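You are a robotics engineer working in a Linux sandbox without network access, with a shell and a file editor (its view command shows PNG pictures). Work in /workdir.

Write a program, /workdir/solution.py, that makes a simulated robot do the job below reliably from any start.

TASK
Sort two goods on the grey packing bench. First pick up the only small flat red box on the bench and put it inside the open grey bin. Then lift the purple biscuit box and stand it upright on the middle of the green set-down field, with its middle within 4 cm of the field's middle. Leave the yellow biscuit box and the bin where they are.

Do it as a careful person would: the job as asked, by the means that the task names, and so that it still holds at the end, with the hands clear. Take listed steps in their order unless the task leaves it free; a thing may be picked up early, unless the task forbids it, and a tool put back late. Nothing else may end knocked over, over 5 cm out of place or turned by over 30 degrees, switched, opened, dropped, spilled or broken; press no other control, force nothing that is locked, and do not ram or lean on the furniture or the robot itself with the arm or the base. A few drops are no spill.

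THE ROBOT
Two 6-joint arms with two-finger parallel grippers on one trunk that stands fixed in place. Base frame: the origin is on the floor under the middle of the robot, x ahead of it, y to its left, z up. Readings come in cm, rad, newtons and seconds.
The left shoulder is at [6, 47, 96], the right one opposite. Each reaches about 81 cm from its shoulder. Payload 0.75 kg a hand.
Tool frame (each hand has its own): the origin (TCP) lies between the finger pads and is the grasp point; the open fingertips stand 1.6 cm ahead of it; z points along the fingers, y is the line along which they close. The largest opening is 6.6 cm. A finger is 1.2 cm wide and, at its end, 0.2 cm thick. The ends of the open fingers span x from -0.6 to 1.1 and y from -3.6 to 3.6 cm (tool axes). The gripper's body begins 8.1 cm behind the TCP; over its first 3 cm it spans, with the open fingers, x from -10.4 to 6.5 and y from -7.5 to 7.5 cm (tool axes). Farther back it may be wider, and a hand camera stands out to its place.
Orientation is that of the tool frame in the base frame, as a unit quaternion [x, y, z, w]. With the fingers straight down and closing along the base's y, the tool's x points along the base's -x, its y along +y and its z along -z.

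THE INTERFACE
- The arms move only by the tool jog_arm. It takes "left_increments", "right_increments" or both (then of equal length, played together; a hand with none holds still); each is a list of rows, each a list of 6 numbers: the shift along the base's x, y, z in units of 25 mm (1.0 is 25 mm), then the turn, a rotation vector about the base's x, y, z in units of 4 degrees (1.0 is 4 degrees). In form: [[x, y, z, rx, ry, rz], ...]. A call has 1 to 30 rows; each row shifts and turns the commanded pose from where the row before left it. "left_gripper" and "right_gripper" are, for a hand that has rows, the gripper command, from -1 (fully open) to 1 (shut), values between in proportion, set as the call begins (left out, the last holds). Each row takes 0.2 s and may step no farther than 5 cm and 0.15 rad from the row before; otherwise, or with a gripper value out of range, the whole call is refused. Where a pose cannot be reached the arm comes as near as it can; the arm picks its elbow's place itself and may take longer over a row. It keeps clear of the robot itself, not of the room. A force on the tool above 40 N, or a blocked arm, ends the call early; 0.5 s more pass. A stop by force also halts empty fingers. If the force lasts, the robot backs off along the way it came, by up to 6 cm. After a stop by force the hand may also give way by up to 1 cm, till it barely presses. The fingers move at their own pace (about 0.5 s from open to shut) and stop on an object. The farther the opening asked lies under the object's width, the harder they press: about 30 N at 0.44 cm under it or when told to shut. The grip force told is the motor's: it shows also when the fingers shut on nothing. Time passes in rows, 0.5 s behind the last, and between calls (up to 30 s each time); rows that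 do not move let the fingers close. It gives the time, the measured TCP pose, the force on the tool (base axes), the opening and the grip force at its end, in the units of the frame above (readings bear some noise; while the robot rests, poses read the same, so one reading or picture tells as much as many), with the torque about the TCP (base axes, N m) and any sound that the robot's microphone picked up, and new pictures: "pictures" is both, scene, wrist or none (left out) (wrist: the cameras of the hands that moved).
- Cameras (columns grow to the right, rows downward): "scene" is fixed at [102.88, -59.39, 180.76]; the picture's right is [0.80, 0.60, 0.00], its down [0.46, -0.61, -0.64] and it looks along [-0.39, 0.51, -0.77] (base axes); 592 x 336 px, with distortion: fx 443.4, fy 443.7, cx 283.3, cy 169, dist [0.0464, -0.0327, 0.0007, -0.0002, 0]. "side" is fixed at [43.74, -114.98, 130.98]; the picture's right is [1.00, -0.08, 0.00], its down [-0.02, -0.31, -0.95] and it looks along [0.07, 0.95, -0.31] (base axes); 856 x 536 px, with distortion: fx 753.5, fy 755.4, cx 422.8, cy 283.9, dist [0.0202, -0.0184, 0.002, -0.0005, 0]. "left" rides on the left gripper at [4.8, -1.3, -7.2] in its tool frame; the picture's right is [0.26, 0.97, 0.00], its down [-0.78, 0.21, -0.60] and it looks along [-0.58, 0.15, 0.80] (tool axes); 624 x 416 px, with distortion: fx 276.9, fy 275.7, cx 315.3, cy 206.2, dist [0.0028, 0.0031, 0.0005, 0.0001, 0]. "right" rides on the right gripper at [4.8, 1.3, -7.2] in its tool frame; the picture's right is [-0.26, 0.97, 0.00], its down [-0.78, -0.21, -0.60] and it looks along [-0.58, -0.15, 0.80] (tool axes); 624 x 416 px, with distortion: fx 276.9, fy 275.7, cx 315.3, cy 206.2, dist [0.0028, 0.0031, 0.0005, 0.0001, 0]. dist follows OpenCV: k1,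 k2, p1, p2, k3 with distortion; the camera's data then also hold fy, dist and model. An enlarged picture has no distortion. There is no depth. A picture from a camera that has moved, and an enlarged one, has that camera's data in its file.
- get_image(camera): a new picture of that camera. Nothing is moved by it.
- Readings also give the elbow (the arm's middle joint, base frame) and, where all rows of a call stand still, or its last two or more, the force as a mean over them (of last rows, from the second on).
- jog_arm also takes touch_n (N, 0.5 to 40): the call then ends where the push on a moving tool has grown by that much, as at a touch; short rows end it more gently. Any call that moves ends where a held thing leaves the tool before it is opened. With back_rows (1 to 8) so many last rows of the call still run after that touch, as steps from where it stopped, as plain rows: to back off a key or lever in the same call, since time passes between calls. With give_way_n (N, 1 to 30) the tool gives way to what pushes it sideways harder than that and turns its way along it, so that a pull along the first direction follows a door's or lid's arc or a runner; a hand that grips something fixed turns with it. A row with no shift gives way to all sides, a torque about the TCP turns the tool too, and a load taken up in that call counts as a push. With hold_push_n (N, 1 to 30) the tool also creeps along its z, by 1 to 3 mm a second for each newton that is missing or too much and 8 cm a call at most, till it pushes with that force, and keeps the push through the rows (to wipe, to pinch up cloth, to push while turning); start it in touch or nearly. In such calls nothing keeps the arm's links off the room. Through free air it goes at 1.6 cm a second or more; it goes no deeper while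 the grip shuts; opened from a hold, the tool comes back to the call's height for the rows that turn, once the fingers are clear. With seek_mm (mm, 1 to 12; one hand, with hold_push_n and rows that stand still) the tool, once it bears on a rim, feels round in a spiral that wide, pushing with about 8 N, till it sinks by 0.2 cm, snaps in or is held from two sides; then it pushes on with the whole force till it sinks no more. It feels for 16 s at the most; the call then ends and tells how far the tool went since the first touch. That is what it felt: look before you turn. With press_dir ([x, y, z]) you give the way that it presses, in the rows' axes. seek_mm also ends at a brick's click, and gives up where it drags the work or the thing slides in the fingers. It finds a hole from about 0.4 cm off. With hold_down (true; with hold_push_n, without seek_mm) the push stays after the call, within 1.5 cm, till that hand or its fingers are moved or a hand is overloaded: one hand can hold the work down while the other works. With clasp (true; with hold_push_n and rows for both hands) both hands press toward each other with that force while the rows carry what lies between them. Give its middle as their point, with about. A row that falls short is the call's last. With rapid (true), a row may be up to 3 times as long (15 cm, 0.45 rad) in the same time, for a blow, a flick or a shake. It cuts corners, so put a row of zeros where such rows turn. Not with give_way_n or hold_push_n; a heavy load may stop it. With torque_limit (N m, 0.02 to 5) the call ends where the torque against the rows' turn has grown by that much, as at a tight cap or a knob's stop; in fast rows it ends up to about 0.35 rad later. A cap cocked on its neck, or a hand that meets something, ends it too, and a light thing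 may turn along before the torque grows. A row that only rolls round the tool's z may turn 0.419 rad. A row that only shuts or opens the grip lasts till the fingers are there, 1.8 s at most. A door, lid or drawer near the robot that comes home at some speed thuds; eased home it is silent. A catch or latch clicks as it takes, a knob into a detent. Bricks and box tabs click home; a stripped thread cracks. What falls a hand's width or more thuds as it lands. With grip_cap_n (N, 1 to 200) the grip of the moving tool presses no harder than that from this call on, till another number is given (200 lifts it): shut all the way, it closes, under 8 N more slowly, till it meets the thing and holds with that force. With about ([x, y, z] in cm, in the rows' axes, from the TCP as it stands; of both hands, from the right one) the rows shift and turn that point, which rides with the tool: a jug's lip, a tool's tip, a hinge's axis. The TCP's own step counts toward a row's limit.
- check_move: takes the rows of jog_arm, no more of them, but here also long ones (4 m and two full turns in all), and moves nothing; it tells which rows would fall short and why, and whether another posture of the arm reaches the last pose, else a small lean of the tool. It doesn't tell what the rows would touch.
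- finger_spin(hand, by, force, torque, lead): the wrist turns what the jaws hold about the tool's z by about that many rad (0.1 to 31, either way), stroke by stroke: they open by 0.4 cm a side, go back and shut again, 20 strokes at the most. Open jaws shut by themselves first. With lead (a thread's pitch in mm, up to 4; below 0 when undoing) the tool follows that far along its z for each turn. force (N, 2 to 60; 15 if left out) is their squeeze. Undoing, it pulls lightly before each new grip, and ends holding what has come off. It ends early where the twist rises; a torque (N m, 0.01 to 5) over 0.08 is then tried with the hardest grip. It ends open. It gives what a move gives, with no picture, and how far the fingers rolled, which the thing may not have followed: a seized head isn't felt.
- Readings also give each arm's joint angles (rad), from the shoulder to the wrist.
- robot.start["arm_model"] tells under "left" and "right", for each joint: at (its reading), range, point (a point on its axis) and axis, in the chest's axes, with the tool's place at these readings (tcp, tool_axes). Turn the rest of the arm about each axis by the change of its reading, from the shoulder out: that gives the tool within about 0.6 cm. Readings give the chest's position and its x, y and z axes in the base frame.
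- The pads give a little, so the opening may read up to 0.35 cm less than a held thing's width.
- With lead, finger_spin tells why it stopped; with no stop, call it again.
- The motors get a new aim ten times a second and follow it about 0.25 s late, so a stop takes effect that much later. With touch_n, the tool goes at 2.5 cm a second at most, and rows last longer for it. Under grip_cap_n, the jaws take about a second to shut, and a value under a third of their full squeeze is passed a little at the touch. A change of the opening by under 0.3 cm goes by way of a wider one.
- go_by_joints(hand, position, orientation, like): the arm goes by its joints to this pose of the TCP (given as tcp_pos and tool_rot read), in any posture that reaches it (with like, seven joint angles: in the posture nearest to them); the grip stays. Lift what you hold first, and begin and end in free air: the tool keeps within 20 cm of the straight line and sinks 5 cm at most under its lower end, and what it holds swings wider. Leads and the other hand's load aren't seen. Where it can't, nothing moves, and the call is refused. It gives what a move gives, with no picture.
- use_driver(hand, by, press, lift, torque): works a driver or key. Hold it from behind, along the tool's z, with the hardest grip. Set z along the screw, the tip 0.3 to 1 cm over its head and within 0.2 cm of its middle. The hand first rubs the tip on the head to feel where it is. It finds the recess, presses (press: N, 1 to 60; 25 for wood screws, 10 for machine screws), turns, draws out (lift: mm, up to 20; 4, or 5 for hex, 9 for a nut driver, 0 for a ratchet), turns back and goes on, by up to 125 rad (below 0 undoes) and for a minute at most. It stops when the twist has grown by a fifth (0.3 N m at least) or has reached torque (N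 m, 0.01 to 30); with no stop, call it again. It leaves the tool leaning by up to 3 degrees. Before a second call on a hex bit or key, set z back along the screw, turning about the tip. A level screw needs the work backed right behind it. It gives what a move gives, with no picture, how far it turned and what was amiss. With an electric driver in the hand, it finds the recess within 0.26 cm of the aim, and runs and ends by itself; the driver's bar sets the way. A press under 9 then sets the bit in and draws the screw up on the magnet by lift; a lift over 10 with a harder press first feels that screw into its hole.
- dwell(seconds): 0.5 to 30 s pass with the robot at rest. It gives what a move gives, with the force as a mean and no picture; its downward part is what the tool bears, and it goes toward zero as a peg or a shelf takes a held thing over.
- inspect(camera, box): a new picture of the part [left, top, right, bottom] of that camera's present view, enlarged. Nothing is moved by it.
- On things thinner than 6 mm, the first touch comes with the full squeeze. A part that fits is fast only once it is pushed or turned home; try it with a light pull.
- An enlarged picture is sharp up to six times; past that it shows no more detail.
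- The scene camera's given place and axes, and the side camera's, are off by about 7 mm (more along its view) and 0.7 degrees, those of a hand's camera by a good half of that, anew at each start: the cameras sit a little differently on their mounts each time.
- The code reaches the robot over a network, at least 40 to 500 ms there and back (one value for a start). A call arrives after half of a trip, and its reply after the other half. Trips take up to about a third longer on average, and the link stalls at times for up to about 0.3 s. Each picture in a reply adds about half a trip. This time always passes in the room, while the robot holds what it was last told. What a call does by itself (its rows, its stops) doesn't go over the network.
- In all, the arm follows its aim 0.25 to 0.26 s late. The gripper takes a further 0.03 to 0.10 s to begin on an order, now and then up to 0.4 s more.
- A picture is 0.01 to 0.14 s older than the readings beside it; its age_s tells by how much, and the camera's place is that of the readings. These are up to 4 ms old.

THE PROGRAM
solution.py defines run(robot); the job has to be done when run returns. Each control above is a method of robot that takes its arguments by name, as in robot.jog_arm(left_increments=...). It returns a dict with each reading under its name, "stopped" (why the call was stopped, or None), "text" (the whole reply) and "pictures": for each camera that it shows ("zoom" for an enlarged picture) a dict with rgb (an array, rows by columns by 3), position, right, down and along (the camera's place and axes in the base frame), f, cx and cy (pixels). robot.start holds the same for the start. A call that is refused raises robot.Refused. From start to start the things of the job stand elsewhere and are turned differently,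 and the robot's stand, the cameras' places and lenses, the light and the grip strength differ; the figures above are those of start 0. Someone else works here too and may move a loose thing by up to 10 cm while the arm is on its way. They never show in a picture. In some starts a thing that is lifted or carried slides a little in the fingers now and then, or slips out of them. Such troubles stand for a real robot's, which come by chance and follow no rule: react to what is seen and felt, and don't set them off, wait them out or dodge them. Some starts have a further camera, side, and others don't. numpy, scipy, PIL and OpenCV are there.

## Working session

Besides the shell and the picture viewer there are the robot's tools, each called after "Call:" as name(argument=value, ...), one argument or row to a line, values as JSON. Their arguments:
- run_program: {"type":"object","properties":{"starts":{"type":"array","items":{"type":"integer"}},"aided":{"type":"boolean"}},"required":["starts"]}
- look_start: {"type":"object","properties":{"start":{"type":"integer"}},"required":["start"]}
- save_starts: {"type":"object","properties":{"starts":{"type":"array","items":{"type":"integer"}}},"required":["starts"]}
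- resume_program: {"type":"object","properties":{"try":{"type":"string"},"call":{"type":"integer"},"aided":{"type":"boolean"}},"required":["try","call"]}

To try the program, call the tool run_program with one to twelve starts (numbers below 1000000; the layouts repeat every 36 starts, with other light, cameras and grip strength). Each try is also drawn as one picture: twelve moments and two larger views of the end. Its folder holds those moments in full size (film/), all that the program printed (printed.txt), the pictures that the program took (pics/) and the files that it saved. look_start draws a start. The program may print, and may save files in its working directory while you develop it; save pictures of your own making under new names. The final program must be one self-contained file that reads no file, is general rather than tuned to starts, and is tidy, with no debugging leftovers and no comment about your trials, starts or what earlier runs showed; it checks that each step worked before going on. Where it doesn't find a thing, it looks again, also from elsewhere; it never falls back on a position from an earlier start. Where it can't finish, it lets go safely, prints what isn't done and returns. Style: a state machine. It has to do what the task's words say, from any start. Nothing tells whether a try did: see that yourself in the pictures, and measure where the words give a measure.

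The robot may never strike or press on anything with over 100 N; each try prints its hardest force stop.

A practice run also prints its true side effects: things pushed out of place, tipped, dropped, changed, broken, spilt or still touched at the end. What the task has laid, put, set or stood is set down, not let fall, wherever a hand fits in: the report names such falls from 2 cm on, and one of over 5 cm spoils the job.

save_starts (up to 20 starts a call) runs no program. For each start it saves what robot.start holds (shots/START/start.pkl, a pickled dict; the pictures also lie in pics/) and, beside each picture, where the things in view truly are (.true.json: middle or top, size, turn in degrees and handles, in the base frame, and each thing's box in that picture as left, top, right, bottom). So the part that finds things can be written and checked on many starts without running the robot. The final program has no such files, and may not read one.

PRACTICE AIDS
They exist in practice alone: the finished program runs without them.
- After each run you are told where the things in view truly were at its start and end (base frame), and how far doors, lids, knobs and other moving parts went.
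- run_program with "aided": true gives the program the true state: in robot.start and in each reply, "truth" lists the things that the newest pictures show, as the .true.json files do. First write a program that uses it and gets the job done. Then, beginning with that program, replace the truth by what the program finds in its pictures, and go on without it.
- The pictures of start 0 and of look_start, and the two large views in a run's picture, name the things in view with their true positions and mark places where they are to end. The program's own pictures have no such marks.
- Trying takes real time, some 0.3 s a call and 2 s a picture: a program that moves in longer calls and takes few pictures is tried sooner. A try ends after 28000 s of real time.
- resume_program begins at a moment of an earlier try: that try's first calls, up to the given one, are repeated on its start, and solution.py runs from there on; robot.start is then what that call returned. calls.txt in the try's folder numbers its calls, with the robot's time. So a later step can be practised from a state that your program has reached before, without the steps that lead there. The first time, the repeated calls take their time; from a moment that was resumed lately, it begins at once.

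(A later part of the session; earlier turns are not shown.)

```bash
cd /workdir && cat src/d_motion.py src/e_plans.py
```

```text
# -------------------------------------------------------------------------- motion


class Setback(Exception):
    """A step has not worked; the message says how."""


class Space:
    """What one arm, with the thing in its hand, has to keep clear of."""
    WANTED = 4.5

    def __init__(self, side, solids, opening=OPEN, load=None):
        self.side = side
        self.points = np.vstack([hand_points(opening)] + ([load.edge_points()] if load else []))
        self.centres = np.array([[solid.p] for solid in solids])
        self.halves = np.array([[solid.size / 2] for solid in solids])
        self.axes = np.array([solid.R for solid in solids])

    def gap(self, points):
        outside = np.maximum(np.abs((points - self.centres) @ self.axes) - self.halves, 0)
        return np.sqrt(np.einsum("ijk,ijk->ij", outside, outside).min())

    def room(self, q):
        tool, forearm = tool_pose(self.side, q), forearm_points(self.side, q)
        if abs(q[4]) > 1.4 and clearance(tool.to_own(forearm), HAND_BODY[:3]) < 0.8:
            return 0.0
        return self.gap(np.vstack([tool.to_base(self.points), forearm]))

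    def route(self, start, goal):
        """Postures that lead from start to goal, with less room only near the two ends."""
        ends = [(tool_pose(self.side, q).p, self.room(q)) for q in (start, goal)]

        def free(a, b):
            for q in sweep(self.side, a, b):
                place = tool_pose(self.side, q).p
                least = min(room + 0.25 * np.linalg.norm(place - end) for end, room in ends)
                if self.room(q) < min(least, self.WANTED) - 0.6:
                    return False
            return True

        def raised(q, by):
            return [np.maximum(q - [0, by, 0, 0, 0, 0], JOINT_LOW + 0.1)] if by else []

        lifts = sorted(itertools.product((0, 0.15, 0.35, 0.6), repeat=2), key=sum)
        chance = np.random.default_rng(0)
        for attempt in range(400):
            first, last = lifts[attempt % len(lifts)]
            detour = []
            if attempt >= len(lifts):
                via = start + (goal - start) * chance.random(6) + chance.normal(0, 0.3, 6) - [0, 0.35, 0, 0, 0, 0]
                detour = [np.clip(via, JOINT_LOW + [0.2, 0.2, 0.9, 0.2, 0.2, 0.2], JOINT_HIGH - 0.2)]
            way = [start] + raised(start, first) + detour + raised(goal, last) + [goal]
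            if all(free(a, b) for a, b in zip(way, way[1:])):
                return way[1:]
        raise Setback(f"the {self.side} arm has no free way")


class Arm:
    """One arm. Its joints trail their command, so the command is made to lead them.

    `holding` names the box in its hand, and `load` is that box in the tool's frame.
    """

    def __init__(self, robot, side):
        self.robot, self.side = robot, side
        self.holding = self.load = None
        self._read(robot.start)
        self._forget_command()

    def _read(self, reply):
        self.q = np.delete(reply[f"{self.side}_joint angles"], 2) * JOINT_SIGNS[self.side]
        self.tool = tool_pose(self.side, self.q)
        self.opening = reply[f"{self.side}_opening"]

    def _forget_command(self):
        self.aim, self.way, self.extra = self.q, np.ones(6, int), np.zeros((2, 6))

    def _lead(self, q):
        """How far ahead of q the command has to be, for the way that each joint is turning."""
        tool, elbow, wrist = chain(self.side, q)
        hand, out = (tool.p + wrist) / 2, rot_z(q[0])[:, 0]
        far, near = (hand - SHOULDER[self.side]) @ out, (hand - elbow) @ out
        usual = np.array([[-0.004, -0.0009 * far, -0.007 - 0.00033 * near, -0.005, -0.005, -0.005],
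                          [0.004, 0.0117 - 0.00033 * far, 0.003, 0.005, 0.005, 0.005]])
        return (usual + self.extra)[self.way, range(6)]

    def _aims(self, path):
        aims, mark = [], self.q
        for q in path:
            moved = np.abs(q - mark) > 0.0009
            self.way, mark = np.where(moved, q > mark, self.way).astype(int), np.where(moved, q, mark)
            aims.append(q + self._lead(q))
        return aims

    def _take(self, reply, goal):
        self._read(reply)
        if reply["stopped"] or np.linalg.norm(self.tool.p - tool_pose(self.side, goal).p) > 4.5:
            self._forget_command()
            raise Setback(f"the {self.side} arm was stopped: {reply['stopped'] or 'it fell short'}")

    def _jog(self, rows, **options):
        return self.robot.jog_arm(**{f"{self.side}_increments": np.asarray(rows, float).tolist()}, **options)

    def follow(self, path):
        rows, pose = [], tool_pose(self.side, self.aim)
        for q, aim in zip(path, self._aims(path)):
            last, pose = pose, tool_pose(self.side, aim)
            shift, turn = pose.p - last.p, turn_between(last.R, pose.R)
            parts = int(max(np.linalg.norm(shift) / 4.8, np.linalg.norm(turn) / 0.145)) + 1
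            rows += [(q, np.concatenate([shift / 2.5, np.degrees(turn) / 4]) / parts)] * parts
        self.aim = aim
        for first in range(0, len(rows), 30):
            goals, increments = zip(*rows[first:first + 30])
            self._take(self._jog(increments), goals[-1])

    def swing(self, goal):
        """Go by the joints. Unlike rows, this passes a straight wrist and sets the command anew."""
        for q in np.linspace(self.q, goal, int(np.abs(goal - self.q).max() / 0.9) + 2)[1:]:
            aim = self._aims([q])[0]
            pose = tool_pose(self.side, aim)
            reply = self.robot.go_by_joints(hand=self.side, position=pose.p.tolist(),
                                            orientation=Rotation.from_matrix(pose.R).as_quat().tolist(),
                                            like=np.insert(aim * JOINT_SIGNS[self.side], 2, 0).tolist())
            self.aim = aim
            self._take(reply, q)

    def travel(self, goal, space):
        if np.abs(goal - self.q).max() < 0.03:
            return
        self.extra[:] = 0
        for q in space.route(self.q, goal):
            path = sweep(self.side, self.q, q)
            if min(abs(step[4]) for step in path) < 0.2 and np.abs(q - self.q)[3:].max() > 0.3:
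                self.swing(q)
            else:
                self.follow(path)

    def straight(self, goal, step=1.2, within=None):
        """Move the tool along a line, and then correct it until it is that near the goal."""
        for _ in range(4 if within else 1):
            path = line(self.side, self.q, goal, step)
            if path is None:
                raise Setback(f"the {self.side} arm cannot reach")
            self.follow(path)
            self.extra[self.way, range(6)] += 0.7 * np.clip(self.aim - self.q - self._lead(self.q), -0.02, 0.02)
            if within and np.linalg.norm(self.tool.p - goal.p) < within:
                return

    def feel(self, start, shift, point, step=0.6):
        """Move from start by shift in small steps, until that point of the tool is held up.

        Returns how far it got by then, or None if nothing was in the way.
        """
        length, ahead = np.linalg.norm(shift), unit(shift)
        for gone in np.linspace(0, length, int(np.ceil(length / step)) + 1)[1:]:
            goal, learnt = start.shifted(gone * ahead), self.extra.copy()
            for _ in range(2):
                self.straight(goal)
                short = (goal.to_base(point) - self.tool.to_base(point)) @ ahead
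                if short < 0.3:
                    break
            else:
                self.extra = learnt
                self.follow([self.q])
                return gone - short
        return None

    def _set_fingers(self, opening, **options):
        """Command that opening, and wait until the fingers have come to rest."""
        options[f"{self.side}_gripper"] = 1 - 2 * opening / OPEN
        for _ in range(4):
            before = self.opening
            self._take(self._jog(np.zeros((5, 6)), **options), self.q)
            if abs(self.opening - opening) < 0.1 or abs(self.opening - before) < 0.05:
                return

    def shut(self, force):
        self._set_fingers(0.0, grip_cap_n=force)

    def open(self, opening=OPEN):
        self.holding = self.load = None
        self._set_fingers(opening)

    def carried(self):
        return self.tool @ self.load

    def refresh(self):
        self._read(self.robot.dwell(seconds=0.5))


# ------------------------------------------------------------------------ planning

# `grip` is the tool's pose in the box's frame, `box` where the box then is, `q` the posture.
Plan = namedtuple("Plan", "cost side grip box q")
BENCH = Box.between([10, -150, 60], [150, 150, BENCH_Z])
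RED_RELEASE, RED_STANDOFF, BISCUIT_DEPTH = 3.8, 3.5, 2.0
HOVER = {"red": 12.0, "biscuit": 5.0}
ARMS_DOUBT = 3.0  # How far one hand may be from where the other expects it.
HARD_MOVE, NO_LAY = 9.0, 20.0  # Costs.


def red_grip(edge, slant, along, depth, flip):
    """A pinch across the flat box's thickness, over one of its edges, with the tips that deep."""
    inward = rot_z(edge * np.pi / 2)
    tips = inward @ [depth - RED_SIZE[edge % 2] / 2, along, 0]
    return Pose(tips, tool_axes(inward @ rot_z(slant)[:, 0], flip * UP)).backed(TIP)


def biscuit_grip(end, tilt, along, flip):
    """A grip from above across the upright box's width, leaning toward one of its ends."""
    return Pose([-end * along, 0, BISCUIT_SIZE[2] / 2 - BISCUIT_DEPTH],
                tool_axes([end * np.sin(tilt), 0, -np.cos(tilt)], np.array([0, flip, 0])))


def biscuit_standoff(grip):
    """How far back from its grip the hand has its tips just over the box."""
    return TIP + (BISCUIT_DEPTH + 1.3) / -grip.R[2, 2]


def strain(q):
    """The cost of a posture near full stretch, near the end of a joint, or with a straight wrist."""
    slack = np.minimum(q - JOINT_LOW, JOINT_HIGH - q).min()
    return (8 * max(0, 0.95 + CROOK - q[2]) ** 2 + 20 * max(0, 0.4 - slack) ** 2
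            + 20 * max(0, 0.5 - abs(q[4])) ** 2)


def crowding(room, least=1.5):
    return np.inf if room < least else 0.6 * max(0, 4 - room) ** 2


def slopes():
    """Ways for the flat box to stand on one edge in the bin, with room to tip flat.

    Each is a cost, the direction of that edge in the box's frame, and the box in the bin's frame.
    """
    inner = BIN_SIZE[:2] / 2 - BIN_WALL
    for edge, face, heading in itertools.product(range(4), (1, -1), np.arange(24) * np.pi / 12):
        frame, half = rot_z(edge * np.pi / 2) @ np.diag([1, face, face]), RED_SIZE[edge % 2] / 2
        for u, v in itertools.product((0, -3, 3, -6, 6), (0, -1.5, 1.5)):
            flat = Box([u, v, BIN_FLOOR - BIN_SIZE[2] / 2], rot_z(heading) @ frame.T, RED_SIZE)
            cost = crowding((inner - np.abs(flat.corners()[:, :2])).min() + 0.6, 2.0) + 0.3 * (face < 0)
            foot = flat.to_base(half * frame[:, 0])
            for slope in np.radians([35, 43, 51, 60, 67, 73]) if cost < np.inf else ():
                R = rot_z(heading) @ rot_y(slope)
                box = Box(foot + R @ [-half, 0, RED_SIZE[2] / 2], R @ frame.T, RED_SIZE)
                yield cost + 0.25 * half * np.sin(slope), frame[:, 0], box


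SLOPES = sorted(slopes(), key=lambda way: way[0])


def reach(side, pose, *also):
    """Strain and posture of each way to reach the pose, and from there the other poses."""
    for q in postures(side, pose, 0.14):
        others = [posture_near(side, other, q, 0.12) for other in also]
        if all(other is not None for other in others):
            yield max(map(strain, [q] + others)), q


def cheapest(plans):
    return min((plan for plan in plans if plan and plan.cost < np.inf), key=lambda plan: plan.cost, default=None)


class Planner:
    """Chooses grips and places among the things found so far."""

    def __init__(self, things, arms, cameras):
        self.things, self.arms, self.cameras = things, arms, cameras
        self.chance, self.variety = np.random.default_rng(0), 0.0
        self.skew = {side: np.zeros(3) for side in arms}

    def whim(self):
        """A chance cost, which makes a second attempt differ from the first."""
        return self.variety * self.chance.random()

    def set_skew(self, side, skew):
        """Note by how much this arm sees the other one to be off its readings."""
        self.skew = {side: skew, OTHER[side]: -skew}

    def solids(self, side, without=()):
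        """What stands in the way of this arm; "arm" in `without` leaves out the other one."""
        solids = [BENCH, PLATFORM, shoulder_solid(side)]
        if "field" in self.things:
            x, y, _ = self.things["field"].p
            solids += [Box.between([x + 9.5, -150, BENCH_Z], [150, y + 14, 87.5]),
                       Box.between([x + 27, -150, BENCH_Z], [150, 150, 94]),
                       Box.between([10, y + 72, BENCH_Z], [150, 150, 87.5])]
        else:
            solids.append(Box.between([20, -150, BENCH_Z], [150, 150, 90]))
        for name, box in self.things.items():
            if name != "field" and name not in without:
                solids += bin_walls(box) if name == "bin" else [box]
        if "arm" not in without:
            other = self.arms[OTHER[side]]
            parts = arm_solids(other.side, other.q, other.opening) + ([other.carried()] if other.load else [])
            solids += [part.grown(1.0).shifted(self.skew[side]) for part in parts]
        return solids

    def space(self, side, without=(), **options):
        return Space(side, self.solids(side, without), **options)

    def turning(self, side, q):
        return 0.06 * np.abs(q - self.arms[side].q).sum()

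    def look(self, plan, space, doubt=1.0):
        """A posture short of the grip from which the hand sees the box, even if that is `doubt` off."""
        goal = plan.box @ plan.grip
        points = np.vstack([plan.box.edge_points(), plan.box.grown(doubt).edge_points(3.0)])
        rises = (5.0, 2.5) if abs(goal.R[2, 2]) < 0.3 else (0.0, 2.5)
        looks = []
        for back, across, rise in itertools.product({9 + 2 * doubt, 11.0, 8.5}, (0.0, 3.5, 7.0, 10.0), rises):
            pose = goal.backed(back).shifted(across * goal.R[:, 0] + rise * UP)
            q = posture_near(plan.side, pose, plan.q, 0.14)
            if q is not None:
                unseen = self.cameras[plan.side].in_tool.unseen(pose.to_own(points)).mean()
                cost = 8 * unseen + 0.05 * across + 0.1 * abs(rise - rises[0]) + 0.3 * strain(q)
                looks.append(plan._replace(cost=cost + crowding(space.room(q) - doubt), q=q))
        return cheapest(looks)

    def pinch(self):
        """How to take the flat box off the upright one, if possible with a hand that reaches the bin."""
        red, biscuit = self.things["red"], self.things["biscuit"]
        support, fingers = red.inverse() @ biscuit, finger_points(OPEN)
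        spaces = {side: self.space(side, ["red", "biscuit"]) for side in SHOULDER}
        plans = []
        for edge, slant, along, flip in itertools.product(range(4), np.radians(np.arange(-60, 61, 15)),
                                                          (0, -2.5, 2.5), (1, -1)):
            depth = next((depth for depth in np.arange(2.6, 1.25, -0.1) if support.distance(
                red_grip(edge, slant, along, depth, flip).to_base(fingers)).min() > 0.45), None)
            if depth is None:
                continue
            grip = red_grip(edge, slant, along, depth, flip)
            pose = red @ grip
            cost = 2 * max(0, 2.2 - depth) + 0.1 * abs(along + 2.5 * np.sin(slant)) + slant ** 2 + self.whim()
            cost += crowding(biscuit.distance(pose.to_base(HAND_BODY_POINTS)).min() + 1.0)
            for side, space in spaces.items():
                for effort, q in reach(side, pose, pose.backed(RED_STANDOFF), pose.shifted(6 * UP)):
                    room = min(space.room(q), space.gap(pose.backed(RED_STANDOFF).to_base(space.points)))
                    plans.append(Plan(cost + effort + crowding(room) + self.turning(side, q), side, grip, red, q))
        ranked = []
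        for side in SHOULDER:
            space = self.space(side)
            own = sorted((plan for plan in plans if plan.side == side and plan.cost < np.inf), key=lambda p: p.cost)
            for plan in itertools.islice((plan for plan in own if self.look(plan, space)), 6):
                lay = self.lay(side, plan.grip)
                ranked.append(plan._replace(cost=plan.cost + min(lay.cost if lay else np.inf, 3.5)))
        return cheapest(ranked)

    def lay(self, side, grip, tub=None):
        """How to stand the held flat box on the bin's floor, at a slope, so that it tips flat."""
        tub = tub or self.things["bin"]
        space = self.space(side, ["red", "arm"], opening=RED_RELEASE)
        best = Plan(np.inf, side, grip, None, None)
        for cost, forward, box in SLOPES:
            if cost >= best.cost:
                break
            if forward @ grip.R[:, 2] < 0.45:
                continue
            cost, box = cost + self.whim(), tub @ box
            pose = box @ grip
            for effort, q in reach(side, pose, pose.shifted(HOVER["red"] * UP), pose.backed(5.0)):
                if cost + effort < best.cost:
                    plan = Plan(cost + effort + crowding(space.room(q), 0.8), side, grip, box, q)
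                    best = cheapest([best, plan]) or best
        return cheapest([best])

    def second_grips(self, taker, first):
        """Grips (cost, grip) on the flat box that keep off the first one, by how they suit the bin."""
        fingers = [first @ part for part in finger_solids(OPEN)]
        lays, grips = {}, []
        for slant, along in ((0, 0.0), (25, 0.0), (45, 0.0), (45, -2.5), (60, -2.5)):
            for edge, sign, flip in itertools.product(range(4), (1, -1) if slant else (0,), (1, -1)):
                grip = red_grip(edge, np.radians(sign * slant), sign * along, 2.8, flip)
                if clearance(grip.to_base(finger_points(OPEN)), fingers) > 1.2:
                    kind = (slant, along, edge % 2, sign * flip)
                    if kind not in lays:
                        lay = self.lay(taker, grip)
                        lays[kind] = lay.cost if lay else NO_LAY
                    grips.append((lays[kind] + 0.01 * slant, grip))
            if slant and min(lays.values(), default=np.inf) < 3:
                break
        return grips

    def hand_over(self, giver, grip):
        """Plans for the giving and the taking hand, with a grip that suits the bin if there is one."""
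        taker = OTHER[giver]
        grips = self.second_grips(taker, grip)
        fixed = {side: self.solids(side, ["red", "arm"]) for side in SHOULDER}
        giving_space, options = Space(giver, fixed[giver]), []
        for *place, yaw in itertools.product((30, 37, 44), (-14, 0, 14), (100, 106), np.arange(18) * np.pi / 9):
            box = Box(place, rot_z(yaw), RED_SIZE)
            for effort, q in reach(giver, box @ grip, (box @ grip).backed(7.0)):
                cost = effort + crowding(giving_space.room(q) - 2.0) + self.turning(giver, q)
                give = Plan(cost, giver, grip, box, q)
                for lay_cost, other in grips if give.cost < np.inf else ():
                    for effort, q in reach(taker, box @ other, (box @ other).backed(9.0)):
                        cost = give.cost + lay_cost + effort + self.turning(taker, q) + self.whim()
                        options.append((give, Plan(cost, taker, other, box, q)))
        best = (np.inf, None)
        for give, take in sorted(options, key=lambda option: option[1].cost):
            if take.cost >= best[0]:
                break
            partner = arm_solids(giver, give.q, OPEN)[:-len(finger_solids(OPEN))]
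            space = Space(taker, fixed[taker] + partner)
            cost = take.cost + crowding(space.room(take.q) - 1.5)
            look = cost < best[0] and self.look(take, space, ARMS_DOUBT)
            if look and cost + 0.3 * look.cost < best[0]:
                best = (cost + 0.3 * look.cost, (give, take))
        return best[1]

    def biscuit_grips(self, biscuit):
        """The ways to grip the upright box where it stands, the best first."""
        plans = []
        for side in SHOULDER:
            space = self.space(side, ["biscuit"])
            for end, tilt, along, flip in itertools.product((1, -1), np.radians([0, 15, 30, 42, 54]), (0, 2, 4), (1, -1)):
                grip = biscuit_grip(end, tilt, along, flip)
                pose = biscuit @ grip
                cost = 1.2 * tilt ** 2 + 0.05 * along ** 2 + self.whim()
                cost += crowding(biscuit.distance(pose.to_base(HAND_BODY_POINTS)).min() + 1.5, 2.5)
                for effort, q in reach(side, pose, pose.backed(8.5), pose.shifted(HOVER["biscuit"] * UP)):
                    plans.append(Plan(cost + effort + crowding(space.room(q)) + self.turning(side, q),
                                      side, grip, biscuit, q))
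        return sorted((plan for plan in plans if plan.cost < np.inf), key=lambda plan: plan.cost)

    def stand(self, side, grip, boxes, start):
        """The best of these places (cost, box) for the held upright box, coming from the posture `start`."""
        space, plans = self.space(side, ["biscuit", "arm"]), []
        for cost, box in boxes:
            pose = box @ grip
            for effort, q in reach(side, pose, pose.backed(biscuit_standoff(grip)), pose.shifted(HOVER["biscuit"] * UP)):
                beside = space.gap(box.shifted(5 * UP).edge_points())
                total = cost + effort + crowding(space.room(q)) + crowding(beside + 1.0) + 0.15 * np.abs(q - start).sum()
                plans.append(Plan(total, side, grip, box, q))
        return cheapest(plans)

    def field_places(self):
        field = self.things["field"]
        return [(0.8 * np.hypot(*shift) + 0.3 * abs(np.sin(2 * turn)),
                 Box.standing(field.p[:2] + shift, field.yaw + turn, BISCUIT_SIZE))
                for shift in ((0, 0), (-1.2, 0), (-0.8, -1.2)) for turn in np.radians(np.arange(0, 360, 15))]

    def bench_places(self, turns=12):
        """Places on the near side of the field, where the bench is bare."""
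        field = self.things["field"]
        return [(0.0, Box.standing(field.p[:2] + shift, turn * np.pi / 6, BISCUIT_SIZE))
                for shift in itertools.product((-22, -14, -6), (-8, 2, 12, 22)) for turn in range(turns)]

    def put_aside(self, arm):
        """How to leave the held box on the bare bench."""
        grip = arm.load.inverse()
        if arm.holding == "biscuit":
            here = Box.standing(arm.carried().p, arm.carried().yaw, BISCUIT_SIZE)
            return self.stand(arm.side, grip, self.bench_places() + [(0.0, here)], arm.q)
        space = self.space(arm.side, ["arm"])
        spots = [Box.standing([x, y], 0, BIN_SIZE, BENCH_Z - BIN_FLOOR)
                 for x, y in itertools.product((34, 42, 50), range(-30, 31, 15))]
        plans = (self.lay(arm.side, grip, spot) for spot in spots)
        return cheapest(plan for plan in plans if plan and space.gap(plan.box.grown(3).shifted(7 * UP).edge_points()))

    def move(self, biscuit, places, tries=14):
        """The cost of, and the plans for, gripping the upright box and standing it on one of the places."""
        best = (np.inf, None)
        for take in self.biscuit_grips(biscuit):
            if take.cost >= best[0] or not tries:
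                break
            put = self.stand(take.side, take.grip, places, take.q)
            if put and self.look(take, self.space(take.side, ["biscuit"])):
                best = min(best, (take.cost + put.cost, (take, put)), key=lambda option: option[0])
                tries -= 1
        return best

    def move_biscuit(self):
        """Plans to take the upright box to the field, or else to a place from which that can be done."""
        biscuit, field = self.things["biscuit"], self.field_places()
        cost, plans = self.move(biscuit, field)
        if cost < HARD_MOVE:
            return plans
        onward = [(self.move(box, field, tries=1)[0], box) for _, box in self.bench_places(turns=6)]
        stages = [(effort, box.at(box.p, rot_z(half_turn) @ box.R))
                  for effort, box in onward if effort < HARD_MOVE for half_turn in (0, np.pi)]
        staged_cost, staged_plans = self.move(biscuit, stages)
        return staged_plans if staged_cost + 2 < cost else plans
```

```bash
cd /workdir && cat src/a_geometry.py src/c_mount.py
```

```text
"""Put the flat red box into the grey bin, then stand the purple box on the green field.

The red box is wider than the jaws, so it is pinched across its thickness where it
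overhangs, passed to the other hand if need be, and laid down in the bin. The purple
box is gripped across its width. Things are found with the fixed camera, and each
grip is lined up with the hand's own camera. Lengths are in cm, angles in rad.
"""
import itertools
from collections import namedtuple

import cv2
import numpy as np
from scipy.spatial.transform import Rotation

# ------------------------------------------------------------------ the work place

BENCH_Z = 76.5
RED_SIZE = np.array([11.5, 9.0, 2.0])
BISCUIT_SIZE = np.array([13.7, 6.0, 11.0])
BIN_SIZE = np.array([30.0, 20.0, 9.5])
BIN_WALL, BIN_FLOOR = 1.6, 0.5
FIELD_SIZE = np.array([28.0, 16.0, 0.0])
AREA_LOW, AREA_HIGH = np.array([12.0, -70.0]), np.array([88.0, 70.0])
UP = np.array([0.0, 0.0, 1.0])

# ------------------------------------------------------------------------ geometry


def rot_x(a):
    c, s = np.cos(a), np.sin(a)
    return np.array([[1, 0, 0], [0, c, -s], [0, s, c]])


def rot_y(a):
    c, s = np.cos(a), np.sin(a)
    return np.array([[c, 0, s], [0, 1, 0], [-s, 0, c]])


def rot_z(a):
    c, s = np.cos(a), np.sin(a)
    return np.array([[c, -s, 0], [s, c, 0], [0, 0, 1]])


def rot(vector):
    return cv2.Rodrigues(np.asarray(vector, float))[0]


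def turn_between(a, b):
    """The rotation vector, in base axes, that takes orientation a to b."""
    return Rotation.from_matrix(b @ a.T).as_rotvec()


def unit(v):
    return np.asarray(v, float) / np.linalg.norm(v)


def tool_axes(z, y):
    z = unit(z)
    y = unit(y - z * np.dot(y, z))
    return np.column_stack([np.cross(y, z), y, z])


class Pose:
    def __init__(self, p, R=np.eye(3)):
        self.p, self.R = np.asarray(p, float), np.asarray(R, float)

    def __matmul__(self, other):
        return other.at(self.p + self.R @ other.p, self.R @ other.R)

    def at(self, p, R):
        return Pose(p, R)

    def inverse(self):
        return Pose(-self.R.T @ self.p, self.R.T)

    def shifted(self, shift):
        return self.at(self.p + shift, self.R)

    def backed(self, distance):
        """This pose, drawn back along its own z."""
        return self.shifted(-distance * self.R[:, 2])

    def to_base(self, points):
        return np.asarray(points, float) @ self.R.T + self.p

    def to_own(self, points):
        return (np.asarray(points, float) - self.p) @ self.R

    @property
    def yaw(self):
        return np.arctan2(self.R[1, 0], self.R[0, 0])


class Box(Pose):
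    SIGNS = np.array(list(itertools.product((-0.5, 0.5), repeat=3)))

    def __init__(self, p, R, size):
        super().__init__(p, R)
        self.size = np.asarray(size, float)

    @classmethod
    def between(cls, low, high):
        low, high = np.asarray(low, float), np.asarray(high, float)
        return cls((low + high) / 2, np.eye(3), np.abs(high - low))

    @classmethod
    def standing(cls, xy, yaw, size, foot=BENCH_Z):
        return cls([xy[0], xy[1], foot + size[2] / 2], rot_z(yaw), size)

    def at(self, p, R):
        return Box(p, R, self.size)

    def grown(self, by):
        return Box(self.p, self.R, self.size + 2 * by)

    def corners(self):
        return self.to_base(self.SIGNS * self.size)

    def edge_points(self, step=2.0):
        ticks = [np.linspace(-s / 2, s / 2, int(np.ceil(s / step)) + 1) for s in self.size]
        grid = np.array(list(itertools.product(*ticks)))
        return self.to_base(grid[np.isclose(np.abs(grid), self.size / 2).sum(1) >= 2])

    def distance(self, points):
        """Signed distance of each point from the box."""
        d = np.abs(self.to_own(points)) - self.size / 2
        return np.linalg.norm(np.maximum(d, 0), axis=-1) + np.minimum(d.max(-1), 0)

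    def hides(self, eye, points, pad=0.0):
        """For each point, whether the box lies between it and the eye."""
        start = self.to_own(eye)
        way = self.to_own(points) - start
        way = np.where(np.abs(way) < 1e-9, 1e-9, way)
        half = self.size / 2 + pad
        a, b = (-half - start) / way, (half - start) / way
        enter, leave = np.minimum(a, b).max(-1), np.maximum(a, b).min(-1)
        return (enter < leave) & (enter < 1) & (leave > 0)


def clearance(points, solids):
    return min((solid.distance(points).min() for solid in solids), default=np.inf)


def bin_walls(tub):
    half = tub.size / 2
    inner = half - [BIN_WALL, BIN_WALL, 0]
    walls = []
    for s in (1, -1):
        walls.append(Box.between([s * inner[0], -half[1], -half[2]], [s * half[0], half[1], half[2]]))
        walls.append(Box.between([-half[0], s * inner[1], -half[2]], [half[0], s * half[1], half[2]]))
    return [tub @ wall for wall in walls]


# ------------------------------------------------------------------------ the arms

SHOULDER = {"left": np.array([6.0, 47.0, 96.0]), "right": np.array([6.0, -47.0, 96.0])}
OTHER = {"left": "right", "right": "left"}
JOINT_SIGNS = {"left": np.array([-1.0, 1, 1, -1, 1, -1]), "right": np.ones(6)}
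JOINT_LOW = np.array([-3.054, -1.815, 0.035, -3.054, -1.832, -3.054])
JOINT_HIGH = np.array([3.054, 1.221, 3.106, 3.054, 2.199, 3.054])
UPPER_ARM = np.array([5.955, 0.0, 30.0])
FOREARM, HAND_LENGTH, TIP, OPEN = 30.0, 20.0, 1.6, 6.6
WRIST_TO_TOOL = np.array([[0.0, 0, 1], [0, 1, 0], [-1, 0, 0]])
CROOK = np.arctan2(UPPER_ARM[0], UPPER_ARM[2])
LEAST_BEND = 0.38  # With a straighter elbow, friction reads as a force that stops the arm.
PLATFORM = Box.between([-30, -62, 78.5], [17.5, 62, 83.3])
HAND_BODY = [Box.between([-2.5, -7.5, -11.1], [2.5, 7.5, -8.1]),
             Box.between([2.5, -2.6, -10.0], [6.5, 2.6, -7.0]),
             Box.between([-10.4, -2.4, -14.0], [-3.0, 2.4, -8.6]),
             Box.between([-3.3, -3.0, -22.5], [3.3, 3.0, -11.1])]
HAND_BODY_POINTS = np.vstack([part.edge_points() for part in HAND_BODY])
# Sections of a finger: z, least x, greatest x, and its back's distance from the pad.
FINGER = np.array([[1.6, -0.6, 1.1, 0.3], [0.0, -1.0, 1.4, 0.9], [-1.5, -1.5, 1.8, 1.4],
                   [-3.0, -2.0, 2.2, 2.0], [-4.5, -2.6, 2.6, 2.4], [-6.5, -2.6, 2.6, 2.6]])


def finger_points(opening, sides=(1, -1)):
    return np.array([[x, side * (opening / 2 + y), z] for side in sides
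                     for z, x0, x1, back in FINGER for x in (x0, x1) for y in (0, back)])


def finger_solids(opening):
    return [Box.between([x0, side * opening / 2, z0], [x1, side * (opening / 2 + back), z1])
            for side in (1, -1)
            for z0, z1, x0, x1, back in ((1.6, -1.5, -1.2, 1.5, 1.1), (-1.5, -8.1, -2.5, 2.5, 2.5))]


def hand_points(opening):
    return np.vstack([HAND_BODY_POINTS, finger_points(opening)])


def chain(side, q):
    """Tool pose, elbow and wrist for the joint angles q."""
    R = rot_z(q[0]) @ rot_y(q[1])
    elbow = SHOULDER[side] + R @ UPPER_ARM
    R = R @ rot_y(q[2] - np.pi / 2)
    wrist = elbow + FOREARM * R[:, 0]
    R = R @ rot_x(q[3]) @ rot_y(q[4]) @ rot_x(q[5])
    return Pose(wrist + HAND_LENGTH * R[:, 0], R @ WRIST_TO_TOOL), elbow, wrist


def tool_pose(side, q):
    return chain(side, q)[0]


def postures(side, pose, margin=0.0):
    """All joint angles that reach the pose and keep the margin from their ends."""
    wrist = pose.p - HAND_LENGTH * pose.R[:, 2] - SHOULDER[side]
    upper, span = np.linalg.norm(UPPER_ARM), np.linalg.norm(wrist)
    bend = (upper ** 2 + FOREARM ** 2 - span ** 2) / (2 * upper * FOREARM)
    if abs(bend) >= np.cos(LEAST_BEND + margin):
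        return []
    waist = np.arctan2(wrist[1], wrist[0])
    shoulder = (np.arctan2(np.hypot(*wrist[:2]), wrist[2]) - CROOK
                - np.arccos((upper ** 2 + span ** 2 - FOREARM ** 2) / (2 * upper * span)))
    elbow = np.pi - np.arccos(bend) + CROOK
    M = (rot_z(waist) @ rot_y(shoulder + elbow - np.pi / 2)).T @ pose.R @ WRIST_TO_TOOL.T
    found = [np.array([waist, shoulder, elbow, np.arctan2(s * M[1, 0], -s * M[2, 0]),
                       s * np.arccos(np.clip(M[0, 0], -1, 1)), np.arctan2(s * M[0, 1], s * M[0, 2])])
             for s in (1, -1)]
    return [q for q in found if (q > JOINT_LOW + margin).all() and (q < JOINT_HIGH - margin).all()]


def posture_near(side, pose, q, margin=0.0, within=1.2):
    """The joint angles for the pose that follow on from q without a flip of the wrist."""
    near = [s for s in postures(side, pose, margin) if np.abs(s - q).max() < within]
    return min(near, key=lambda s: np.abs(s - q).sum(), default=None)


def eased(steps):
    """Shares of a way of so many steps, with shorter ones at its two ends."""
    lengths = np.array([1.0] if steps < 1 else [0.5] + [1.0] * int(steps) + [0.5, 0.2])
    return lengths.cumsum() / lengths.sum()


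def line(side, q, goal, step=1.2):
    """Joint angles, a step apart, that take the tool straight to the goal; None if it can't."""
    start = tool_pose(side, q)
    shift, turn = goal.p - start.p, turn_between(start.R, goal.R)
    path = []
    for share in eased(max(np.linalg.norm(shift), 25 * np.linalg.norm(turn)) / step):
        q = posture_near(side, Pose(start.p + share * shift, rot(share * turn) @ start.R), q, 0.02, 0.6)
        if q is None:
            return None
        path.append(q)
    return path


def sweep(side, a, b):
    """Joint angles from a to b, close enough for one row each."""
    places = [tool_pose(side, q).p for q in np.linspace(a, b, 9)]
    length = np.linalg.norm(np.diff(places, axis=0), axis=1).sum()
    return [a + share * (b - a) for share in eased(max(length / 3.0, np.linalg.norm(b - a) / 0.11))]


def link(a, b, width):
    across = np.cross(UP, b - a)
    across = across if np.linalg.norm(across) > 1e-6 else np.array([0.0, 1.0, 0.0])
    return Box((a + b) / 2, tool_axes(b - a, across), [width, width, np.linalg.norm(b - a) + width / 2])


def shoulder_solid(side):
    return link(SHOULDER[side] - 12 * UP, SHOULDER[side], 13.0)


def arm_solids(side, q, opening):
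    tool, elbow, wrist = chain(side, q)
    return ([shoulder_solid(side), link(SHOULDER[side], elbow, 8.0), link(elbow, wrist, 7.0)]
            + [tool @ part for part in HAND_BODY + finger_solids(opening)])


def forearm_points(side, q):
    """Points round the outer part of the forearm."""
    _, elbow, wrist = chain(side, q)
    axes = link(elbow, wrist, 1.0).R
    ring = 3.2 * np.array([axes[:, 0], -axes[:, 0], axes[:, 1], -axes[:, 1]])
    return (np.linspace(elbow, wrist, 8)[1:, None] + ring).reshape(-1, 3)


class HandCamera:
    """A hand's camera, whose seat on the tool is set right by where it sees the fingertips."""

    # The ends of the open fingers as a camera on the tool's +y side sees them: four corners
    # of each outline, carried along the line of sight into the plane of the tips.
    OUTLINES = np.array([[[0.39, 4.73], [0.89, 3.31], [0.0, 3.29], [-1.88, 3.98]],
                         [[0.38, -5.18], [0.89, -3.29], [-0.02, -3.28], [-2.07, -4.55]]])
    SHIFTS = np.stack(np.meshgrid(*[np.arange(-26, 26.1, 0.5)] * 2), -1).reshape(-1, 1, 2)

    def __init__(self, picture, tool):
        self.gains = white_balance(picture)
        self.given = self.mount = tool.inverse() @ View(picture, self.gains).pose
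        self.outlines = np.dstack([self.OUTLINES * [1, np.sign(self.given.p[1])], np.full((2, 4), TIP)])
        self.evidence = np.zeros((2, len(self.SHIFTS)))
        self.in_tool = self.view(picture, Pose(np.zeros(3)), OPEN)

    def view(self, picture, tool, opening):
        """The picture placed in the room, with the parts that the fingers fill marked blind."""
        view = View(picture, self.gains)
        if opening > OPEN - 0.08:
            self._learn_mount(view)
        view.pose = tool @ self.mount
        for side in (1, -1):
            points = finger_points(opening, [side])
            points = tool.to_base(np.vstack([points, points[-4:] - [0, 0, 1.6]]))
            view.blind |= view.cover(points[view.depth(points) > 0.6], pad=3)
        return view

    def _learn_mount(self, view):
        view.pose = self.given
        light = np.log(cv2.GaussianBlur(view.rgb.mean(-1), (0, 0), 0.8) + 80).astype(np.float32)
        slopes = np.dstack([cv2.Sobel(light, cv2.CV_32F, 1 - k, k) / 8 for k in (0, 1)])
        for evidence, outline in zip(self.evidence, view.project(self.outlines)):
            for a, b in zip(outline, outline[1:]):
                normal = unit((b - a)[::-1] * [1, -1])
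                normal *= np.sign(normal @ (a - outline.mean(0)))
                edge = np.tanh(slopes @ normal / 0.2).astype(np.float32)
                places = (np.linspace(a, b, 16)[1:-1] + self.SHIFTS).astype(np.float32)
                evidence += cv2.remap(edge, places, None, cv2.INTER_LINEAR).mean(1)
        offsets = self.SHIFTS[self.evidence.argmax(1)].ravel()
        tips = self.outlines[:, 1:3].mean(1)
        moves = np.column_stack([(view.project(tips - 0.01 * axis) - view.project(tips)).ravel() / 0.01
                                 for axis in np.eye(3)])
        shift = np.linalg.solve(moves.T @ moves + np.eye(3) * 4, moves.T @ offsets)
        if np.abs(moves @ shift - offsets).max() < 4:
            self.mount = self.given.shifted(shift)
```

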